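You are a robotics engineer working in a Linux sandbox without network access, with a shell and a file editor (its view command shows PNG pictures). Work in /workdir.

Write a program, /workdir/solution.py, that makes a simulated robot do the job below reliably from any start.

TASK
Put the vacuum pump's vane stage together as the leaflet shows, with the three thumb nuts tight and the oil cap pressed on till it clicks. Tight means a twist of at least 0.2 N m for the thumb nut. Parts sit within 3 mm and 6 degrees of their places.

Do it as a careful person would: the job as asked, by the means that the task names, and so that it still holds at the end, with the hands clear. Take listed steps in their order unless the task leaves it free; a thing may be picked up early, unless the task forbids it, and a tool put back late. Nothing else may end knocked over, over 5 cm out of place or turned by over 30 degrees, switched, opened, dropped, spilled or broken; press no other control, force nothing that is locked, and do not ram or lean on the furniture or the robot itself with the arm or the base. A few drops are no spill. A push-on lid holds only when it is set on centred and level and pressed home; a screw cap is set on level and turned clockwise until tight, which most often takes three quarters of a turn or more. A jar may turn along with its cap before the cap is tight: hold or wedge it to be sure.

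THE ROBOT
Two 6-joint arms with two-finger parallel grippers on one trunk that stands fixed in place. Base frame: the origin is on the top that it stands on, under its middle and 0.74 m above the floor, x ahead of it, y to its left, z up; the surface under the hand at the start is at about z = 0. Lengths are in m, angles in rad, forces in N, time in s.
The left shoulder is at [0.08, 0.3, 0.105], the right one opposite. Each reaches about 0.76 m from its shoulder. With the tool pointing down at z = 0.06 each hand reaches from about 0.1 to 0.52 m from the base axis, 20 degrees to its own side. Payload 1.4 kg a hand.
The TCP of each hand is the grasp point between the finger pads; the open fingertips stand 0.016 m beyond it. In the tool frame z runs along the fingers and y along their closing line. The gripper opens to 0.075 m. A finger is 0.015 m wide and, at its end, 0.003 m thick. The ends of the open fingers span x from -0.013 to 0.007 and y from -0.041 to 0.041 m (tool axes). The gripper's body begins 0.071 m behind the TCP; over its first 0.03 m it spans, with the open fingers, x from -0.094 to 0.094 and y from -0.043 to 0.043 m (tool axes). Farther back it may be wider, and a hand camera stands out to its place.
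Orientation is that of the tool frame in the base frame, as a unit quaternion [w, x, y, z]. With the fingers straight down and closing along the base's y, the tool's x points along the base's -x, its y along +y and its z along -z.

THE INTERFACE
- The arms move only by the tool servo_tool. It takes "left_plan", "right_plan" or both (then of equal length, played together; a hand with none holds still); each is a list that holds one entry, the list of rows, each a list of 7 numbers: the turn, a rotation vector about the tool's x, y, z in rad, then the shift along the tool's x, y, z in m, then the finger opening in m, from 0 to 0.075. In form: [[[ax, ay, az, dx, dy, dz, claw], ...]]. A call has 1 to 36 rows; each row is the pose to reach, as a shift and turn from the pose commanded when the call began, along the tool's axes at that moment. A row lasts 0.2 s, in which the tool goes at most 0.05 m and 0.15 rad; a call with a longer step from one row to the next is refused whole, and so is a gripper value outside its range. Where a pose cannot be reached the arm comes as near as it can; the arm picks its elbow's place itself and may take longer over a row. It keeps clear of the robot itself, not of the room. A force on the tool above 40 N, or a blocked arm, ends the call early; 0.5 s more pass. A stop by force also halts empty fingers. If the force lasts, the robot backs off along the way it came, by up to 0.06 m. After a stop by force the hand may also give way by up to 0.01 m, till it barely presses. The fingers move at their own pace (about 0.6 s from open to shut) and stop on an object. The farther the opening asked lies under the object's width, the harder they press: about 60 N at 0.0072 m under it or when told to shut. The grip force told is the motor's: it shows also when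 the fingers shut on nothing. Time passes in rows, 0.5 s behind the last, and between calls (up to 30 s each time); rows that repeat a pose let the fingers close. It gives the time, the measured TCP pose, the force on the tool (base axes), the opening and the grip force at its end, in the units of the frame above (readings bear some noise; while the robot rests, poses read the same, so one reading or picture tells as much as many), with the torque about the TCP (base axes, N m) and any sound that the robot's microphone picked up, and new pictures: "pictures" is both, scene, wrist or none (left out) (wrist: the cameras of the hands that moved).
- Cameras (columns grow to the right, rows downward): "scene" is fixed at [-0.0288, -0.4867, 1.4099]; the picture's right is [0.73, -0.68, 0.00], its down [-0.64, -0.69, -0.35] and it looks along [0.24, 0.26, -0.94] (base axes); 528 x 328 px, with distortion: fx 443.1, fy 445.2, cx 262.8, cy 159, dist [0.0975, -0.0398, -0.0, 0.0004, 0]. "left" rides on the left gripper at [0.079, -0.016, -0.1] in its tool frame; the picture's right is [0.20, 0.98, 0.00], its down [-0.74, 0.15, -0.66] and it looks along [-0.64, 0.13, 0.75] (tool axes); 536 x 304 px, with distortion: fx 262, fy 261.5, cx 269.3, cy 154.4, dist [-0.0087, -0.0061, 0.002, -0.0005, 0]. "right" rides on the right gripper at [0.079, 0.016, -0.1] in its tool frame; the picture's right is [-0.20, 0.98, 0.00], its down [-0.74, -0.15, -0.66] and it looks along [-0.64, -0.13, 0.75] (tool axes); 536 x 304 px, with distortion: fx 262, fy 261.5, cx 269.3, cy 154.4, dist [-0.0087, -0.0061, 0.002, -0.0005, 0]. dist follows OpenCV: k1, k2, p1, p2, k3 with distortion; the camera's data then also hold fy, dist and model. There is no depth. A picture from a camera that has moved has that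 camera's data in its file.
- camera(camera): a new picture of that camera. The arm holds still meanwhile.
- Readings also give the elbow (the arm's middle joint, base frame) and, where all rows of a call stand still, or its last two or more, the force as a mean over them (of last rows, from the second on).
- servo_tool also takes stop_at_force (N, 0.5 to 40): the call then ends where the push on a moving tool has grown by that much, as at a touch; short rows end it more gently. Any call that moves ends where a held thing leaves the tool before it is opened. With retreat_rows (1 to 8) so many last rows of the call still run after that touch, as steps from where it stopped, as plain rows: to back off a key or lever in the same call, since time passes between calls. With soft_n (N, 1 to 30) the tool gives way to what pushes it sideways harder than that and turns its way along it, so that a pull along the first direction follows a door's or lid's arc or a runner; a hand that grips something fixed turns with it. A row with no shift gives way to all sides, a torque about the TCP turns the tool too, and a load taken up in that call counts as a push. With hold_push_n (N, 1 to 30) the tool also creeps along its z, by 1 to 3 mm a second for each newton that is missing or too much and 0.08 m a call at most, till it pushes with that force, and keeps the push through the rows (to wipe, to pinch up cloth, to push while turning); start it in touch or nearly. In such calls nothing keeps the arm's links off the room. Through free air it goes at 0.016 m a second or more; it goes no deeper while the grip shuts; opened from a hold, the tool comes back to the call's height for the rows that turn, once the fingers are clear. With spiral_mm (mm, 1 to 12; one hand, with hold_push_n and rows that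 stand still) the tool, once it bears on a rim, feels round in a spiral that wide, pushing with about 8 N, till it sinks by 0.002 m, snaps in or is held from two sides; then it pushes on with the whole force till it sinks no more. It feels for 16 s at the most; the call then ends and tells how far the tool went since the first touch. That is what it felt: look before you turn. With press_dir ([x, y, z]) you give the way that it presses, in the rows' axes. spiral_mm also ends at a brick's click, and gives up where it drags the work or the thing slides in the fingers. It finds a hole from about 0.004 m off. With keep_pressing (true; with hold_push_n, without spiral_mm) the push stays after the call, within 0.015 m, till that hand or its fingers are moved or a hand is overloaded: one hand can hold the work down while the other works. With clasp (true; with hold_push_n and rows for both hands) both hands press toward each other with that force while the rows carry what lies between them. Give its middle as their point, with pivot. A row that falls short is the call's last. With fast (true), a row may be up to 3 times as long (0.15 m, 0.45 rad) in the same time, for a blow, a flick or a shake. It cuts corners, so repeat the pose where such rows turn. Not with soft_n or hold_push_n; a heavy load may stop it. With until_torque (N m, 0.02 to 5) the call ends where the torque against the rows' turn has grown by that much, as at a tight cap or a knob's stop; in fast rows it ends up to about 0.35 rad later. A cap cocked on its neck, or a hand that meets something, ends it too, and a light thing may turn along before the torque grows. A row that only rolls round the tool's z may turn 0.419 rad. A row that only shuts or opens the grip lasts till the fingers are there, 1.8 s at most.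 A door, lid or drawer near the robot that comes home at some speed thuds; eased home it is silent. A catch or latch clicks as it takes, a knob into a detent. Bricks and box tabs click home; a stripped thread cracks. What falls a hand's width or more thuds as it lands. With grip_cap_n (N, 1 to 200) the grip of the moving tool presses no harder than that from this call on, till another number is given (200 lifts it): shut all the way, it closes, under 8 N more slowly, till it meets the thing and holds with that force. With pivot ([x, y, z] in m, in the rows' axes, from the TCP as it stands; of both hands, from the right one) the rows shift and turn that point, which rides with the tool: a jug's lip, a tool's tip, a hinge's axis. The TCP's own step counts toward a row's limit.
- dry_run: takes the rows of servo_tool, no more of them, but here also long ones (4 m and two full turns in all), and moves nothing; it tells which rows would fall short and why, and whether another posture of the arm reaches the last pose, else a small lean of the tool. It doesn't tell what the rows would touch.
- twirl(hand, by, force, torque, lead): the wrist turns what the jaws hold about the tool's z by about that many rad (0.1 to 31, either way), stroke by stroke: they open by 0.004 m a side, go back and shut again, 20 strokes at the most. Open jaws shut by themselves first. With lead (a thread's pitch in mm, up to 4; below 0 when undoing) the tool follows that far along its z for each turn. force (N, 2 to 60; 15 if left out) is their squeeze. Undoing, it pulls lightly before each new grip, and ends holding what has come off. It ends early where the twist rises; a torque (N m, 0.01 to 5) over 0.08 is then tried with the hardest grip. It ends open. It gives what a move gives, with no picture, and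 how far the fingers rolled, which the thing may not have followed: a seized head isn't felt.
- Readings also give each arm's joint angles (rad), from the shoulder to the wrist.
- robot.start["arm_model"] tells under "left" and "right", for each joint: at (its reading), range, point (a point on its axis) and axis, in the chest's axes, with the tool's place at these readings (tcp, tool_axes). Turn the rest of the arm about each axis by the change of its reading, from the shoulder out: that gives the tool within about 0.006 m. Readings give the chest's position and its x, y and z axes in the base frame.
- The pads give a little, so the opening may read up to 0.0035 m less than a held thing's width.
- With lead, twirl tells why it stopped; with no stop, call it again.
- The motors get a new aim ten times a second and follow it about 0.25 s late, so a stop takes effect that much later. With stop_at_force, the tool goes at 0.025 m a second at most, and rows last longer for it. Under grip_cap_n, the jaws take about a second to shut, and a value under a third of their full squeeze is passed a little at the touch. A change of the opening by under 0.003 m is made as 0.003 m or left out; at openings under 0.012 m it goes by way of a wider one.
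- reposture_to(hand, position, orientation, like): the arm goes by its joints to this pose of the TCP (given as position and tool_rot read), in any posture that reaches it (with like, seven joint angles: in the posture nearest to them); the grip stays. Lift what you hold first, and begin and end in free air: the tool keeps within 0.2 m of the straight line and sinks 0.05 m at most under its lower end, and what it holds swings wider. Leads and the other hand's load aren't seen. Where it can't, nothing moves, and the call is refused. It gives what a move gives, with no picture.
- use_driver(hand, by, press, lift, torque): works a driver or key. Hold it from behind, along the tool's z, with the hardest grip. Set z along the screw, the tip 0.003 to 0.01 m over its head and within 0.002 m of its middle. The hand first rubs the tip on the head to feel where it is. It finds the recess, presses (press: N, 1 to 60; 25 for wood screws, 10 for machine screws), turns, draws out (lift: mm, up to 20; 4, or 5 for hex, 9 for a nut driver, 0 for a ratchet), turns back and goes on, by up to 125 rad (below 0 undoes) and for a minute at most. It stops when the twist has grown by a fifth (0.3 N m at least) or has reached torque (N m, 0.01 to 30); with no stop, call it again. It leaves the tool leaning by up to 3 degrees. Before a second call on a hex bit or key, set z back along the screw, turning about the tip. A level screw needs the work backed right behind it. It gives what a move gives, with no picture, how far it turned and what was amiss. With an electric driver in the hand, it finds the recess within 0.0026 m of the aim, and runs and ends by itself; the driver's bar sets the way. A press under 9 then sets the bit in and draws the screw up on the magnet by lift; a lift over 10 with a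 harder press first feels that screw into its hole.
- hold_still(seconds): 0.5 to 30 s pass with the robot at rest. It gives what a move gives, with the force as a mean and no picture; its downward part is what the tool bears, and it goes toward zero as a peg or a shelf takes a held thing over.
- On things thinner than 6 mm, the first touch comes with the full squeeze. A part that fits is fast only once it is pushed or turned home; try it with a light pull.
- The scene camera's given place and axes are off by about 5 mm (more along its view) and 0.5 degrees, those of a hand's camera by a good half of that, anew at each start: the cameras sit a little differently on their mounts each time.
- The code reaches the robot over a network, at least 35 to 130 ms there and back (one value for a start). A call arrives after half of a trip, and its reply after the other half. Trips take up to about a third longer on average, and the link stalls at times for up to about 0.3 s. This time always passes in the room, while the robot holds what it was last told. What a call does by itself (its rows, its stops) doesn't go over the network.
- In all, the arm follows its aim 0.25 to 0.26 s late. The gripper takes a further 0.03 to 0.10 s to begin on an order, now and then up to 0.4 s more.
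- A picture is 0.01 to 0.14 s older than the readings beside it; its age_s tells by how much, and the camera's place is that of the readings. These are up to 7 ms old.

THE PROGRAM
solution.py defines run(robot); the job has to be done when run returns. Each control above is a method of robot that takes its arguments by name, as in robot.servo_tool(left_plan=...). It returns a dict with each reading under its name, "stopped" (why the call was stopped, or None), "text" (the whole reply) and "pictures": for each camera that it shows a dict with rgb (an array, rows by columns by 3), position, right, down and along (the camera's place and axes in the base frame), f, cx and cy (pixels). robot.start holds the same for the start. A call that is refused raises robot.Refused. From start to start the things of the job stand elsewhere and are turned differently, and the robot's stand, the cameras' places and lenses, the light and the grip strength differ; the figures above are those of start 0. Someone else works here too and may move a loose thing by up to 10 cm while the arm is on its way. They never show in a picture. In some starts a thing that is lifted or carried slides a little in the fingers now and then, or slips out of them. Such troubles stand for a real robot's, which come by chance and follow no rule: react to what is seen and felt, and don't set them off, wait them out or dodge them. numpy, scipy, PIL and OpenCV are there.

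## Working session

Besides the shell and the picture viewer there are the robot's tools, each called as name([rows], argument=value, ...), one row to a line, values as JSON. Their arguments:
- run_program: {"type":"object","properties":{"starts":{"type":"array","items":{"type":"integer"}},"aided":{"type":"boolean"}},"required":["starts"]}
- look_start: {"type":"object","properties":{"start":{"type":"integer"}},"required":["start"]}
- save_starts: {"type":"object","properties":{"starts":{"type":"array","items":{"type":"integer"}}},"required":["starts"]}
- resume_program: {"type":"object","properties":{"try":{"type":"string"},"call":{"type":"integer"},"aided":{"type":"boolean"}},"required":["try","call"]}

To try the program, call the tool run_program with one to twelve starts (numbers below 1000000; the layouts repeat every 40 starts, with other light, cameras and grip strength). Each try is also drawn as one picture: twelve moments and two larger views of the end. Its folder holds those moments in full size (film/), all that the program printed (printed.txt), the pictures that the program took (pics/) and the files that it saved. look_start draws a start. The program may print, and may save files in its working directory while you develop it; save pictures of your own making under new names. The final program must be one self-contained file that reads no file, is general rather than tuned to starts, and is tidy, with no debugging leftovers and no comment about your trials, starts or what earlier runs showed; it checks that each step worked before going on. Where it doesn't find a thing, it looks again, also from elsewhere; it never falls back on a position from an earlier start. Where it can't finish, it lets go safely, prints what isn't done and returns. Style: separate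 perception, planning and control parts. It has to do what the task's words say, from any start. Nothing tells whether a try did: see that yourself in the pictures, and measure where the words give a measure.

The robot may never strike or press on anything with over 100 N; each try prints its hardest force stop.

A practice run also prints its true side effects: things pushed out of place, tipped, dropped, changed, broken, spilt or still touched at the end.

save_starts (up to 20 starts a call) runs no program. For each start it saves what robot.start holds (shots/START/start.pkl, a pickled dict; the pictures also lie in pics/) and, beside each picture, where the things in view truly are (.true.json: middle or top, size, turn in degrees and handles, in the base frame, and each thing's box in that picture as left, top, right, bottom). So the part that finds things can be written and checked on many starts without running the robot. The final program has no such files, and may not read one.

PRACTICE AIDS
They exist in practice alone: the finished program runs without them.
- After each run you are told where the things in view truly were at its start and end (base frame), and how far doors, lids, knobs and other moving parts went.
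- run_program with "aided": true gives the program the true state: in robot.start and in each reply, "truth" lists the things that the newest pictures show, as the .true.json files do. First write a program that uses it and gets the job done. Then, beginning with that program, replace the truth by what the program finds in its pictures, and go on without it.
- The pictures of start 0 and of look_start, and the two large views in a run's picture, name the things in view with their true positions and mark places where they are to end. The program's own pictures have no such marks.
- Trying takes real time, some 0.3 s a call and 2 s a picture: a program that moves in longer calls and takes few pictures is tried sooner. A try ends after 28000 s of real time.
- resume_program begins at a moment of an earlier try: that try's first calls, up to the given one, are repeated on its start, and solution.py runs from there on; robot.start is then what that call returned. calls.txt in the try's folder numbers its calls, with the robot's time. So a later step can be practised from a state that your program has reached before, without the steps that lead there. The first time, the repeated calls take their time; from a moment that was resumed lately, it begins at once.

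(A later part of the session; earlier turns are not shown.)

```bash
cd /workdir && sed -n 1,620p solution.py
```

```text
"""Assembles the vane stage of a vacuum pump with two soft arms and their hand cameras.

The file has six parts: geometry and kinematics, the shapes of the things, perception,
planning, control, and the job itself. Lengths are in m unless a name says mm.
"""
import contextlib
import itertools

import cv2
import numpy as np
from scipy.spatial import ConvexHull
from scipy.spatial.transform import Rotation

MM = 1e-3
DEG = np.pi / 180
X, Y, Z = np.eye(3)


class Trouble(Exception):
    """A step did not work out."""


class Slip(Trouble):
    """A thing has left the fingers."""


class Impasse(Exception):
    """The job cannot be finished."""


# ======================================================================================
# Geometry and kinematics
# ======================================================================================

def norm(v):
    return np.linalg.norm(v, axis=-1)


def unit(v):
    return v / np.maximum(norm(v), 1e-12)[..., None]


def skew(v):
    return np.array([[0, -v[2], v[1]], [v[2], 0, -v[0]], [-v[1], v[0], 0]])


def pose(rotation=np.eye(3), position=(0, 0, 0)):
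    T = np.eye(4)
    T[:3, :3], T[:3, 3] = rotation, position
    return T


def shift(*position):
    """The shift by x, y, z, by a vector, or by each of a stack of vectors."""
    v = np.asarray(position[0] if len(position) == 1 else position, float)
    T = np.tile(np.eye(4), v.shape[:-1] + (1, 1))
    T[..., :3, 3] = v
    return T


def spin(axis, angles):
    """The turn (or turns) about an axis through the origin, as 4 x 4 matrices."""
    K = np.zeros((4, 4))
    K[:3, :3] = skew(axis)
    a = np.asarray(angles, float)[..., None, None]
    return np.eye(4) + np.sin(a) * K + (1 - np.cos(a)) * (K @ K)


def twist(d):
    """The pose made of a rotation vector d[:3] and a shift d[3:]."""
    return pose(cv2.Rodrigues(np.array(d[:3], float))[0], d[3:])


def untwist(T):
    return np.r_[Rotation.from_matrix(T[:3, :3]).as_rotvec(), T[:3, 3]]


def inverse(T):
    return pose(T[:3, :3].T, -T[:3, :3].T @ T[:3, 3])


def apply(T, points):
    return points @ np.swapaxes(T[..., :3, :3], -1, -2) + T[..., None, :3, 3]


def adjoint(T):
    """Carries a small twist from the frame T to the frame that T is given in."""
    A = np.zeros((6, 6))
    A[:3, :3] = A[3:, 3:] = T[:3, :3]
    A[3:, :3] = skew(T[:3, 3]) @ T[:3, :3]
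    return A


def angle_between(a, b):
    return np.arccos(np.clip(np.sum(unit(a) * unit(b), axis=-1), -1, 1))


def yaw_of(T):
    return np.arctan2(T[1, 0] - T[0, 1], T[0, 0] + T[1, 1])


DOWN = pose(np.diag([-1.0, 1, -1]))
JOINT_LOW = np.array([-2.583, -1.536, 0.035, -1.536, 0.035, -2.059])
JOINT_HIGH = np.array([3.019, 2.059, 3.054, 1.536, 3.107, 2.059])


class Chain:
    """The nominal kinematics of one arm. Joint vectors and poses may come in stacks."""

    def __init__(self, side):
        self.side = side
        self.base = np.array([0.06, 0.3 * side, 0.105])
        self.points = self.base + np.array([[0, 0, 0], [0.02, 0, 0], [0.02, 0, 0.264], [-0.04, 0, 0.509],
                                            [-0.04, 0, 0.583], [-0.04, 0, 0.583]])
        self.axes = np.array([-side * Z, Y, Y, Y, -side * X, Y])
        self.rest = pose(np.c_[X, side * Z, -side * Y], self.points[5] + [0.044, -0.1663 * side, 0])

    def links(self, q):
        """The tool's pose, and a point on each joint's axis with its direction."""
        T, points, axes = np.broadcast_to(np.eye(4), q.shape[:-1] + (4, 4)), [], []
        for j, (point, axis) in enumerate(zip(self.points, self.axes)):
            points.append(T[..., :3, :3] @ point + T[..., :3, 3])
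            axes.append(T[..., :3, :3] @ axis)
            step = spin(axis, q[..., j])
            step[..., :3, 3] = point - step[..., :3, :3] @ point
            T = T @ step
        return T @ self.rest, np.stack(points, -2), np.stack(axes, -2)

    def tool(self, q):
        return self.links(q)[0]

    def jacobian(self, q, point):
        """Rows: the turn of the tool and the shift of a point that rides with it."""
        _, points, axes = self.links(q)
        return np.r_[axes.T, np.cross(axes, point - points).T]

    def lever(self, q, point):
        """The lever that a weight at a point of the tool has on each joint."""
        T, points, axes = self.links(q)
        return (np.cross(apply(T, np.array([point])) - points, -Z) * axes).sum(-1)

    def joints(self, T):
        """The joint angles for a tool pose; NaN where the arm is too short."""
        x, z = T[..., :3, 0], T[..., :3, 2]
        wrist = T[..., :3, 3] - 0.1663 * z - 0.044 * x - self.base
        azimuth = np.arctan2(wrist[..., 1], wrist[..., 0])
        out = np.stack([np.cos(azimuth), np.sin(azimuth), 0 * azimuth], -1)
        lean = np.arctan2((z * out).sum(-1), z[..., 2]) % (2 * np.pi)
        swing = np.arccos(np.clip(-self.side * (z * np.cross(Z, out)).sum(-1), -1, 1))
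        a = (wrist * out).sum(-1) - 0.02 - 0.074 * np.sin(lean)
        b = wrist[..., 2] - 0.074 * np.cos(lean)
        upper, lower = 0.264, np.hypot(0.06, 0.245)
        cosine = (a * a + b * b - upper ** 2 - lower ** 2) / (2 * upper * lower)
        bend = np.arccos(np.where(abs(cosine) < 1, cosine, np.nan))
        shoulder = np.arctan2(a, b) - np.arctan2(lower * np.sin(bend), upper + lower * np.cos(bend))
        elbow = bend + np.arctan2(0.06, 0.245)
        unrolled = np.cos(lean)[..., None] * out - np.sin(lean)[..., None] * Z
        roll = np.arctan2((x * np.cross(z, unrolled)).sum(-1), (x * unrolled).sum(-1))
        return np.stack([-self.side * azimuth, shoulder, elbow, lean - shoulder - elbow, swing,
                         -self.side * roll], -1)


def joint_margin(q):
    """How far the joints are from the ends of their ranges; -1 for no solution."""
    return np.nan_to_num(np.minimum(q - JOINT_LOW, JOINT_HIGH - q).min(-1), nan=-1.0)


# ======================================================================================
# Shapes: the solids and the visible edges of the things (given in mm, kept in m)
# ======================================================================================

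class Hull:
    """A convex solid."""

    def __init__(self, corners):
        self.corners = np.array(corners, float)
        planes = np.unique(ConvexHull(self.corners).equations.round(7), axis=0)
        self.normals, self.offsets = planes[:, :3], planes[:, 3]

    def distance(self, points):
        return (points @ self.normals.T + self.offsets).max(-1)

    def hides(self, points, eye, grow):
        height = points @ self.normals.T + self.offsets - grow
        rate = (eye - points) @ self.normals.T
        crossing = -height / np.where(abs(rate) < 1e-12, 1e-12, rate)
        entry = np.where(rate <= -1e-12, crossing, 0).max(1)
        leave = np.where(rate > -1e-12, crossing, 1).min(1)
        return np.maximum(entry, 0) < np.minimum(leave, 1)


class Tube:
    """An upright cylinder, hollow if it has a bore."""

    def __init__(self, x, y, radius, bore, low, high):
        self.centre, self.radius, self.bore, self.low, self.high = np.array([x, y]), radius, bore, low, high
        self.corners = np.array([[x + radius * np.cos(a), y + radius * np.sin(a), z]
                                 for a in np.arange(8) * np.pi / 4 for z in (low, high)])

    def distance(self, points):
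        r = norm(points[..., :2] - self.centre)
        across = np.maximum(r - self.radius, self.bore - r) if self.bore else r - self.radius
        along = np.maximum(self.low - points[..., 2], points[..., 2] - self.high)
        return np.hypot(np.maximum(across, 0), np.maximum(along, 0)) + np.minimum(np.maximum(across, along), 0)

    def hides(self, points, eye, grow):
        ray = eye - points
        rise = np.where(abs(ray[:, 2]) < 1e-12, 1e-12, ray[:, 2])
        a, b = (self.low - grow - points[:, 2]) / rise, (self.high + grow - points[:, 2]) / rise
        entry, leave = np.maximum(np.minimum(a, b), 0), np.minimum(np.maximum(a, b), 1)
        start, way = points[:, :2] - self.centre, ray[:, :2]
        nearest = np.clip(-(start * way).sum(1) / np.maximum((way * way).sum(1), 1e-12), entry, leave)
        r_near, r_in, r_out = (norm(start + t[:, None] * way) for t in (nearest, entry, leave))
        in_wall = np.maximum(r_in, r_out) > self.bore - grow if self.bore else True
        return (entry < leave) & (r_near < self.radius + grow) & in_wall


class Shape:
    """Solids, sharp edges (as points 1 mm apart), and what shows only against the background: the
    sides of upright cylinders, and the far half of their rounded rims."""

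    def __init__(self):
        self.solids, self.sides, self.rounded = [], [], []
        self.points, self.tangents = np.zeros((0, 3)), np.zeros((0, 3))

    def add_edge(self, points, tangents):
        self.points = np.r_[self.points, points * MM]
        self.tangents = np.r_[self.tangents, tangents]

    def line(self, *corners):
        for a, b in zip(np.array(corners[:-1], float), np.array(corners[1:], float)):
            t = np.arange(0.75, norm(b - a) - 0.5, 1.0)[:, None]
            self.add_edge(a + t * unit(b - a), np.tile(unit(b - a), (len(t), 1)))

    def rectangle(self, x0, x1, y0, y1, z):
        self.line((x0, y0, z), (x1, y0, z), (x1, y1, z), (x0, y1, z), (x0, y0, z))

    def circle(self, x, y, z, radius, outside=()):
        """A level circle, less its arcs that lie inside the discs (x, y, radius)."""
        a = np.linspace(0, 2 * np.pi, int(2 * np.pi * radius), endpoint=False)
        points = np.c_[x + radius * np.cos(a), y + radius * np.sin(a), z + 0 * a]
        keep = np.ones(len(a), bool)
        for disc in outside:
            keep &= norm(points[:, :2] - disc[:2]) > disc[2] - 0.01
        self.add_edge(points[keep], np.c_[-np.sin(a), np.cos(a), 0 * a][keep])

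    def block(self, x0, x1, y0, y1, z0, z1, top=True, uprights=True, foot=False):
        self.solids.append(Hull(np.array(list(itertools.product((x0, x1), (y0, y1), (z0, z1)))) * MM))
        for z in [z1] * top + [z0] * foot:
            self.rectangle(x0, x1, y0, y1, z)
        for x, y in itertools.product((x0, x1), (y0, y1)) if uprights else ():
            self.line((x, y, z0), (x, y, z1))

    def cylinder(self, x, y, radius, z0, z1, bore=0.0, top=True, foot=False, sides=True, outside=()):
        self.solids.append(Tube(*np.array([x, y, radius, bore, z0, z1]) * MM))
        for z in [z1] * top + [z0] * foot:
            self.circle(x, y, z, radius, outside)
        if sides:
            self.sides.append(self.solids[-1])

    def finish(self):
        self.corners = np.concatenate([solid.corners for solid in self.solids])
        self.middle = (self.corners.min(0) + self.corners.max(0)) / 2
        self.radius = norm(self.corners - self.middle).max()
        self.skin = np.r_[self.corners, self.points[::8]]
        return self

    def edges(self, eye):
        """Edge points and their directions as seen from eye, whether hidden or not."""
        points, tangents = [self.points], [self.tangents]
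        for tube in self.sides:
            away = eye[:2] - tube.centre
            spread = np.arccos(min(1.0, tube.radius / max(norm(away), 1e-9)))
            z = np.arange(tube.low + 0.75 * MM, tube.high - 0.5 * MM, MM)
            for a in np.arctan2(away[1], away[0]) + np.array([-spread, spread]):
                rim = tube.centre + tube.radius * np.array([np.cos(a), np.sin(a)])
                points.append(np.c_[np.tile(rim, (len(z), 1)), z])
                tangents.append(np.tile(Z, (len(z), 1)))
            if tube in self.rounded:
                a = np.arctan2(away[1], away[0]) + np.arange(spread, 2 * np.pi - spread, MM / tube.radius)
                points.append(np.c_[tube.centre + tube.radius * np.c_[np.cos(a), np.sin(a)], tube.high + 0 * a])
                tangents.append(np.c_[-np.sin(a), np.cos(a), 0 * a])
        return np.concatenate(points), np.concatenate(tangents)

    def hides(self, points, eye, grow):
        hidden = np.zeros(len(points), bool)
        for solid in self.solids:
            hidden |= solid.hides(points, eye, grow)
        return hidden

    def distance(self, points):
        return np.min([solid.distance(points) for solid in self.solids], axis=0)

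    def lowest(self, T):
        return apply(T, self.corners)[:, 2].min()


def on_bolt_circle(*degrees):
    return [(47.0 * np.cos(a * DEG), 47.0 * np.sin(a * DEG)) for a in degrees]


STUDS = on_bolt_circle(0, 120, 240)
DOWELS = on_bolt_circle(60, 300)
SHAFT = (-3.0, 0.0)
PLATE_MM, STUD_MM, STAGE_MM, COVER_MM = 52.0, 51.0, 28.0, 8.5
PIN_PLACES = [(0, -22, 4), (0, 22, 4)]
VANE_PLACES = [(0, y, 4) for y in (-57, -19, 19, 57)]


def pump_shape():
    """The origin is the middle of the bolt circle, on top of the plate."""
    s = Shape()
    s.block(-61, 61, -62, 62, -15.3, 0, foot=True)
    s.block(-59.5, 59.5, -60.7, 60.7, -44.3, -15.3, top=False)
    s.block(-65, 65, -88, 88, -PLATE_MM, -44.3, uprights=False)
    s.block(SHAFT[0] - 4.6, SHAFT[0] + 4.6, -4.6, 4.6, 0, 24.5)
    for x, y in itertools.product((-55, 55), (-76, 76)):
        s.cylinder(x, y, 6.5, -44.3, -39, top=False, sides=False)
    for x, y in STUDS:
        s.cylinder(x, y, 3.9, 0, STUD_MM)
    for x, y in DOWELS:
        s.circle(x, y, 0, 4.77)
    return s.finish()


def lugged_disc(s, radius, bore, height, lugs, lug_radius, hole_radius):
    discs = [(0, 0, radius)] + [(x, y, lug_radius) for x, y in lugs]
    s.cylinder(0, 0, radius, 0, height, bore=bore, foot=True, outside=discs)
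    for x, y in lugs:
        s.cylinder(x, y, lug_radius, 0, height, foot=True, outside=discs)
        s.circle(x, y, height, hole_radius)
        s.circle(x, y, 0, hole_radius)


def ring_shape():
    s = Shape()
    lugged_disc(s, 38.1, 30.3, STAGE_MM, STUDS + DOWELS, 10.15, 4.9)
    s.circle(0, 0, STAGE_MM, 30.3)
    s.circle(0, 0, 0, 30.3)
    return s.finish()


def cover_shape():
    s = Shape()
    lugged_disc(s, 38.2, 0, COVER_MM, STUDS, 10.8, 4.5)
    s.cylinder(0, 0, 13, COVER_MM, 23.2, foot=True)
    s.cylinder(0, 0, 5.9, 23.2, 31, foot=True)
    return s.finish()


def rotor_shape():
    s = Shape()
    s.cylinder(0, 0, 26, 0, STAGE_MM, foot=True)
    for z, other in ((0, STAGE_MM), (STAGE_MM, 0)):
        s.rectangle(-5.23, 5.23, -5.23, 5.23, z)
        y = 3.29 * np.sign(z - other)
        for quarter in spin(Z, np.arange(4) * np.pi / 2):
            s.line(*apply(quarter, np.array([[25.8, -y, z], [9.7, -y, z], [9.7, y, z],
                                             [25.8, y, z], [25.8, y, other]])))
    return s.finish()


def pin_shape():
    s = Shape()
    s.cylinder(0, 0, 3.92, 0.8, 33, foot=True)
    s.circle(0, 0, 34, 3.1)
    return s.finish()


def vane_shape():
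    s = Shape()
    s.block(-7.7, 7.7, -2.8, 2.8, 0, 27, foot=True)
    return s.finish()


def nut_shape():
    s = Shape()
    s.cylinder(0, 0, 8.5, 0, 11.3, top=False, foot=True)
    s.cylinder(0, 0, 13, 11.3, 22, top=False, foot=True)
    s.circle(0, 0, 22, 12.4)
    s.circle(0, 0, 22, 4.35)
    s.circle(0, 0, 0, 4.35)
    return s.finish()


def cap_shape():
    s = Shape()
    s.cylinder(0, 0, 11, 0, 14.6, top=False, foot=True)
    s.rounded.append(s.solids[0])
    s.cylinder(0, 0, 9.5, 14.6, 16, sides=False)
    return s.finish()


def rack_shape(width, length, height, foot_length):
    s = Shape()
    s.block(-width, width, -length, length, 4, height)
    s.block(-12, 12, -foot_length, foot_length, 0, 4, uprights=False)
    return s.finish()


def leaflet_shape():
    """A board that leans back on a prop."""
    s = Shape()
    s.solids.append(Hull(np.array([(x, y, z) for y in (-210, 210) for x, z in ((-96, 0), (96, 0), (96, 265))]) * MM))
    s.line((-96, -210, 1), (96, -210, 265), (96, 210, 265), (-96, 210, 1), (-96, -210, 1))
    return s.finish()


# Levels of a finger from its tip backward: z, the x of its back edge, its thickness.
FINGER = np.array([[15, -6.7, 2.8], [-12.2, -29.8, 7.5], [-45, -61, 21], [-55, -94, 23.5], [-70, -94, 24.5]])
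FINGER_FRONT = 5.7
WIDE_OPEN = 0.075
FINGER_TIP = np.array([(x, 0, FINGER[0, 0]) for x in (FINGER_FRONT, FINGER[0, 1])]) * MM


def finger_shape(gap, camera_y):
    """Both fingers in the tool frame, with the edges that the hand's camera sees well."""
    s = Shape()
    for side in (-1, 1):
        def corner(x, y, z):
            return x, side * (gap / MM / 2 + y), z
        levels = [[corner(x, y, z) for x in (FINGER_FRONT, back) for y in (0, thick)] for z, back, thick in FINGER]
        s.solids += [Hull(np.array(a + b) * MM) for a, b in zip(levels, levels[1:])]
        tip = corner(5.52, 0, 14.96)
        s.line(tip, corner(5.52, 2.8, 14.96), corner(5.75, 7.52, -12.23), corner(5.94, 22.53, -48.66))
        if gap > 12 * MM and gap / 2 - side * camera_y > 4 * MM:
            s.line(tip, corner(-6.73, 0, 14.75), corner(-29.76, 0.78, -12), corner(-55.27, 2.67, -40))
    return s.finish()


def rod(start, end, radius, spacing):
    """Spheres (x, y, z, radius) along a line."""
    return [(*centre, radius) for centre in np.linspace(start, end, int(norm(np.subtract(end, start)) / spacing) + 2)]


def hand_spheres(gap, camera_y):
    """Spheres in the tool frame that fill the fingers, the gripper and its camera."""
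    spheres, y = [], gap / MM / 2
    for side in (-1, 1):
        for z in (13.5, 10, 6, 1, -5, -12, -20, -30, -42, -58):
            back, thick = (np.interp(-z, -FINGER[:, 0], FINGER[:, k]) for k in (1, 2))
            r = thick / 2
            spheres += rod((FINGER_FRONT - r, side * (y + r), z), (back + r, side * (y + r), z), r, max(2.4 * r, 7))
        spheres += rod((-46, side * (y + 12), -30), (-59, side * (y + 19), -45), 2, 15)
        spheres += [(-92, side * (y + 21), -57, 2)]
    if gap < 0.022:  # too narrow a slot to let a stud pass
        spheres += rod((-18, 0, -2), (-58, 0, -46), 3, 8) + rod((-66, 0, -50), (-91, 0, -58), 3, 9)
    spheres += [(x, y, -86, 18) for x in (-78, -44, -10) for y in (-48, -16, 16, 48)]
    spheres += rod((28, 0, -102), (80, 1.2 * camera_y / MM, -112), 26, 30) + rod((-44, 0, -125), (-44, 0, -166), 40, 50)
    return np.array(spheres) * MM


def guard_spheres(camera_y):
    """Spheres in the tool frame that the robot keeps clear of its own body, whatever the opening."""
    spheres = rod((50, 0.8 * camera_y / MM, -103), (84, 1.15 * camera_y / MM, -115), 29, 20)
    spheres += rod((0, -57, -63), (0, 57, -63), 25, 25) + rod((-89, 0, -78), (-78, 0, -221), 24, 25)
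    for side in (-1, 1):
        spheres += rod((-1, 37 * side, 3), (-87, 55 * side, -67), 24, 20)
        spheres += rod((3, 53 * side, -34), (-47, 60 * side, -67), 20, 25)
    return np.array(spheres) * MM


def stand_shape():
    """The mast between the arms, and their feet."""
    s = Shape()
    s.cylinder(0, 0, 20, 0, 700)
    s.cylinder(0, 0, 36, 0, 60)
    for y in (-300, 300):
        s.cylinder(60, y, 28, 0, 130)
        s.solids.append(Hull([np.array([60 + r * np.cos(a), y + r * np.sin(a) + 71 * np.sign(np.sin(a)), z]) * MM
                              for a in np.arange(1, 16, 2) * np.pi / 8 for r, z in ((25, 0), (25, 48), (12, 64))]))
    return s.finish()


STAND = stand_shape()


ALL_ROUND = np.arange(0, 360, 15)
PITCHES = (-38, -30, -20, -10, 0, 10, 20, 30, 40, 50)
SWEEP = 0.019  # how far off its middle the wide open fingers may come down on a small thing
SLANTS = (-90, -70, -55, -45, -40, 45, 50, 60, 70, 80, 90)


def pinches(yaws, width, floor, top, at=(0, 0), cost=0.0, pitches=PITCHES, wall=False):
    """Ways to pinch a thing from above between two heights: (tool pose in the thing, width, cost).
    The fingers close level, across the yaw, and may lean about their closing line. On a curved
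    wall the middle of the pads, which widen backward, goes to the given spot."""
    found = []
    for yaw, pitch in itertools.product(np.asarray(yaws) * DEG, np.asarray(pitches) * DEG):
        beyond = ((top - floor) / 2 - FINGER_FRONT * abs(np.sin(pitch))) / np.cos(pitch)
        aside = wall * (top - floor) / 2 * np.tan(40 * DEG - pitch)
        tool = (shift(np.array([*at, (top + floor) / 2]) * MM) @ spin(Z, yaw) @ shift(-aside * MM, 0, 0)
                @ spin(Y, -pitch) @ DOWN @ shift(0, 0, (beyond - FINGER[0, 0]) * MM))
        found.append((tool, width * MM, cost))
    return found


def slanted_pinches(yaws, width, floor, depth):
    """Pinches that suit a thing both standing and lying, and so can turn it from one to the other. The
    fingertips reach down its axis to the floor, and past the axis by the depth."""
    found = []
    for yaw, pitch in itertools.product(np.asarray(yaws) * DEG, SLANTS):
        tool, side = spin(Y, -pitch * DEG) @ DOWN, np.sign(pitch)
        x, _, z = apply(tool, FINGER_TIP).T
        found.append((spin(Z, yaw) @ shift(side * (depth * MM - max(side * x)), 0, floor * MM - min(z)) @ tool,
                      width * MM, 3.0))
    return found


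def end_pinches(length, radius, floor, roll=0):
    """Pinches on the two ends of a lying thing."""
    lying = shift(0, 0, radius * MM) @ spin(X, np.pi / 2) @ spin(Z, roll * DEG) @ shift(0, 0, -length / 2 * MM)
    return [(inverse(lying) @ tool, width, 4.0)
            for tool, width, _ in pinches((0, 180), length, floor, 2 * radius, pitches=(-20, 0, 20, 40))]


def lug_pinches():
    """Pinches across a lug of the cover, from beyond its rim or from its flat side, which can turn it over."""
    return [(shift(np.array([*STUDS[0], COVER_MM / 2]) * MM) @ spin(Y, slant * DEG) @ spin(Z, yaw) @ DOWN
             @ shift(0, 0, (5 - FINGER[0, 0]) * MM), 21.6 * MM, 3.0)
            for slant in range(90, 151, 10) for yaw in (0, np.pi)]


def from_below(grips, height):
    """The same grips from the other end of a thing."""
    return [(shift(0, 0, height * MM) @ spin(X, np.pi) @ tool, width, cost + 1) for tool, width, cost in grips]


def any_colour(r, g, b):
    return r >= 0


def brass(r, g, b):
    return (g > 1.18 * b) & (r > g) & (g > 0.7 * r)


def red(r, g, b):
    return r > 1.3 * g


def brown(r, g, b):
    return r > 1.16 * g


def glinting(r, g, b):
    """Thin streaks that are brighter than what lies beside them."""
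    return g > 1.15 * cv2.morphologyEx(g, cv2.MORPH_OPEN, np.ones((13, 13)))


class Kind:
    """A kind of thing.
    turns: the turns about its axis that change nothing. Each of them repeats the given grips.
    sweeps: grips that may also begin off its middle, so that the fingers draw it out of a tight spot.
    falls: the tilts and rolls in which it may lie after a fall; reversible: its two ends are alike.
    topples: the tilts and rolls from which it tips back upright when it is let go.
    crowns: the places on top where to press it. weight: in kg.
    proof, colour, spots: what a find must show: a share of its outline, and a colour at some spots
    (or not that colour, if it is plain). lenience: how much less of a share does after a long search."""

    def __init__(self, name, shape, turns=(0,), grips=(), sweeps=(), falls=(), topples=(), reversible=False,
                 crowns=((0, 0),), weight=0.0, proof=0.7, lenience=0.13, colour=any_colour, spots=None, plain=False):
        self.name, self.shape, self.reversible, self.weight = name, shape, reversible, weight
        self.turns, self.round = spin(Z, np.asarray(turns) * DEG), len(turns) > 4
        grips = [(*grip, 0.0) for grip in grips]
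        grips += [(tool, width, cost + 3, aside) for tool, width, cost in sweeps for aside in (-SWEEP, SWEEP)]
        self.grips = np.array([turn @ grip[0] for turn in self.turns for grip in grips])
        self.widths, self.costs, self.asides = (np.tile([grip[k] for grip in grips], len(turns)) for k in (1, 2, 3))
        self.rests = [self.resting(tilt * DEG, roll * DEG) for tilt, roll in [(0, 0), *falls]]
        self.topples = [self.resting(tilt * DEG, roll * DEG) for tilt, roll in topples]
        self.crowns = np.array([(x * MM, y * MM, shape.corners[:, 2].max()) for x, y in crowns])
        around = shape.middle + 0.4 * shape.radius * np.array(list(itertools.product((-1, 0, 1), repeat=3)))
        self.proof, self.lenience, self.colour, self.plain = proof, lenience, colour, plain
        self.spots = around if spots is None else np.array(spots) * MM

    def resting(self, tilt, roll):
        """Its pose on a level top."""
        T = spin(X, tilt) @ spin(Z, roll) @ shift(-self.shape.middle * Z)
        return shift(0, 0, -self.shape.lowest(T)) @ T

    def yaws(self, rest):
        """The yaws in which it looks different when it rests so. A reversible thing lies top toward the robot."""
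        if abs(rest[2, 2]) < 0.99:
            return -np.arange(0, np.pi if self.reversible else 2 * np.pi, 3.5 * MM / self.shape.radius)
        return np.zeros(1) if self.round else np.arange(0, 2 * np.pi / len(self.turns), 4.5 * MM / self.shape.radius)


def both_ends(grips, height):
    return grips + from_below(grips, height)


LEAFLET = Kind("leaflet", leaflet_shape(), proof=0.92, lenience=0.0)
PUMP = Kind("pump base", pump_shape(), proof=0.75, lenience=0.1)
PIN_RACK = Kind("pin rack", rack_shape(15, 38, 14.8, 60), (0, 180), proof=0.82, lenience=0.06, colour=brown,
                spots=[(0, -19, 20), (0, 19, 20)], plain=True)
VANE_RACK = Kind("vane rack", rack_shape(16, 74, 12.5, 94), (0, 180), proof=0.74, lenience=0.0, colour=brown,
                 spots=np.add(VANE_PLACES, (0, 0, 20)))
PIN = Kind("dowel pin", pin_shape(), ALL_ROUND, falls=[(90, 0)], reversible=True,
           proof=0.74, lenience=0.06, colour=glinting, spots=[(0, 0, z) for z in range(4, 31, 2)],
           grips=pinches([0], 8, 19, 34) + both_ends(slanted_pinches([0], 8, 15, 2.9), 34) + end_pinches(34, 4, 1.1))
ROTOR = Kind("rotor", rotor_shape(), (0, 90, 180, 270), crowns=[(11, 11), (-11, -11)], weight=0.3,
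             falls=[(90, roll) for roll in (0, 22, 45, 68)], reversible=True,
             grips=pinches((30, 45, 60), 52, 10, 28) + both_ends(slanted_pinches((30, 60), 52, 8, 9), 28))
RING = Kind("stator ring", ring_shape(), crowns=[(30, 17), (0, 34), (-34, 0), (0, -34), (30, -17)], weight=0.5, grips=[
    grip for a in (30, 90, 150, 165, 180, 195, 210, 270, 330)
    for grip in pinches((a - 90, a + 90), 11, 15, 28, 32.9 * np.array([np.cos(a * DEG), np.sin(a * DEG)]), wall=True)])
VANE = Kind("vane", vane_shape(), (0, 180), falls=[(90, 0), (90, 90)], reversible=True,
            colour=brown, spots=[(0, 0, 9), (0, 0, 18)],
            grips=pinches([0], 5.6, 17, 27) + pinches([90], 15.4, 17, 27, cost=1.5)
            + end_pinches(27, 2.8, 1.1) + end_pinches(27, 7.7, 3, roll=90)
            + both_ends(slanted_pinches([0], 5.6, 14.5, 6) + slanted_pinches([90], 15.4, 14.5, 1.8), 27))
COVER = Kind("end cover", cover_shape(), (0, 120, 240), falls=[(145, 90)], topples=[(66, 90)], weight=0.13,
             grips=pinches(range(0, 120, 15), 27.5, 11, 23) + lug_pinches())
NUT = Kind("thumb nut", nut_shape(), ALL_ROUND, falls=[(90, 0), (68.3, 0), (180, 0)], colour=brass,
           grips=pinches([0], 26, 9, 22) + slanted_pinches([0], 26, 9, 8) + end_pinches(22, 13, 5)
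           + from_below(pinches([0], 26, 2, 11) + slanted_pinches([0], 26, 2, 8), 22),
           sweeps=pinches([0], 26, 11, 22, pitches=PITCHES[:4]))
CAP = Kind("oil cap", cap_shape(), ALL_ROUND, falls=[(90, 0), (180, 0)], colour=red,
           grips=both_ends(pinches([0], 22, 4, 16) + slanted_pinches([0], 22, 4, 7), 16) + end_pinches(16, 11, 4),
           sweeps=pinches([0], 22, 6, 16, pitches=PITCHES[:4]))
NUT_STEP = 5 * DEG
```

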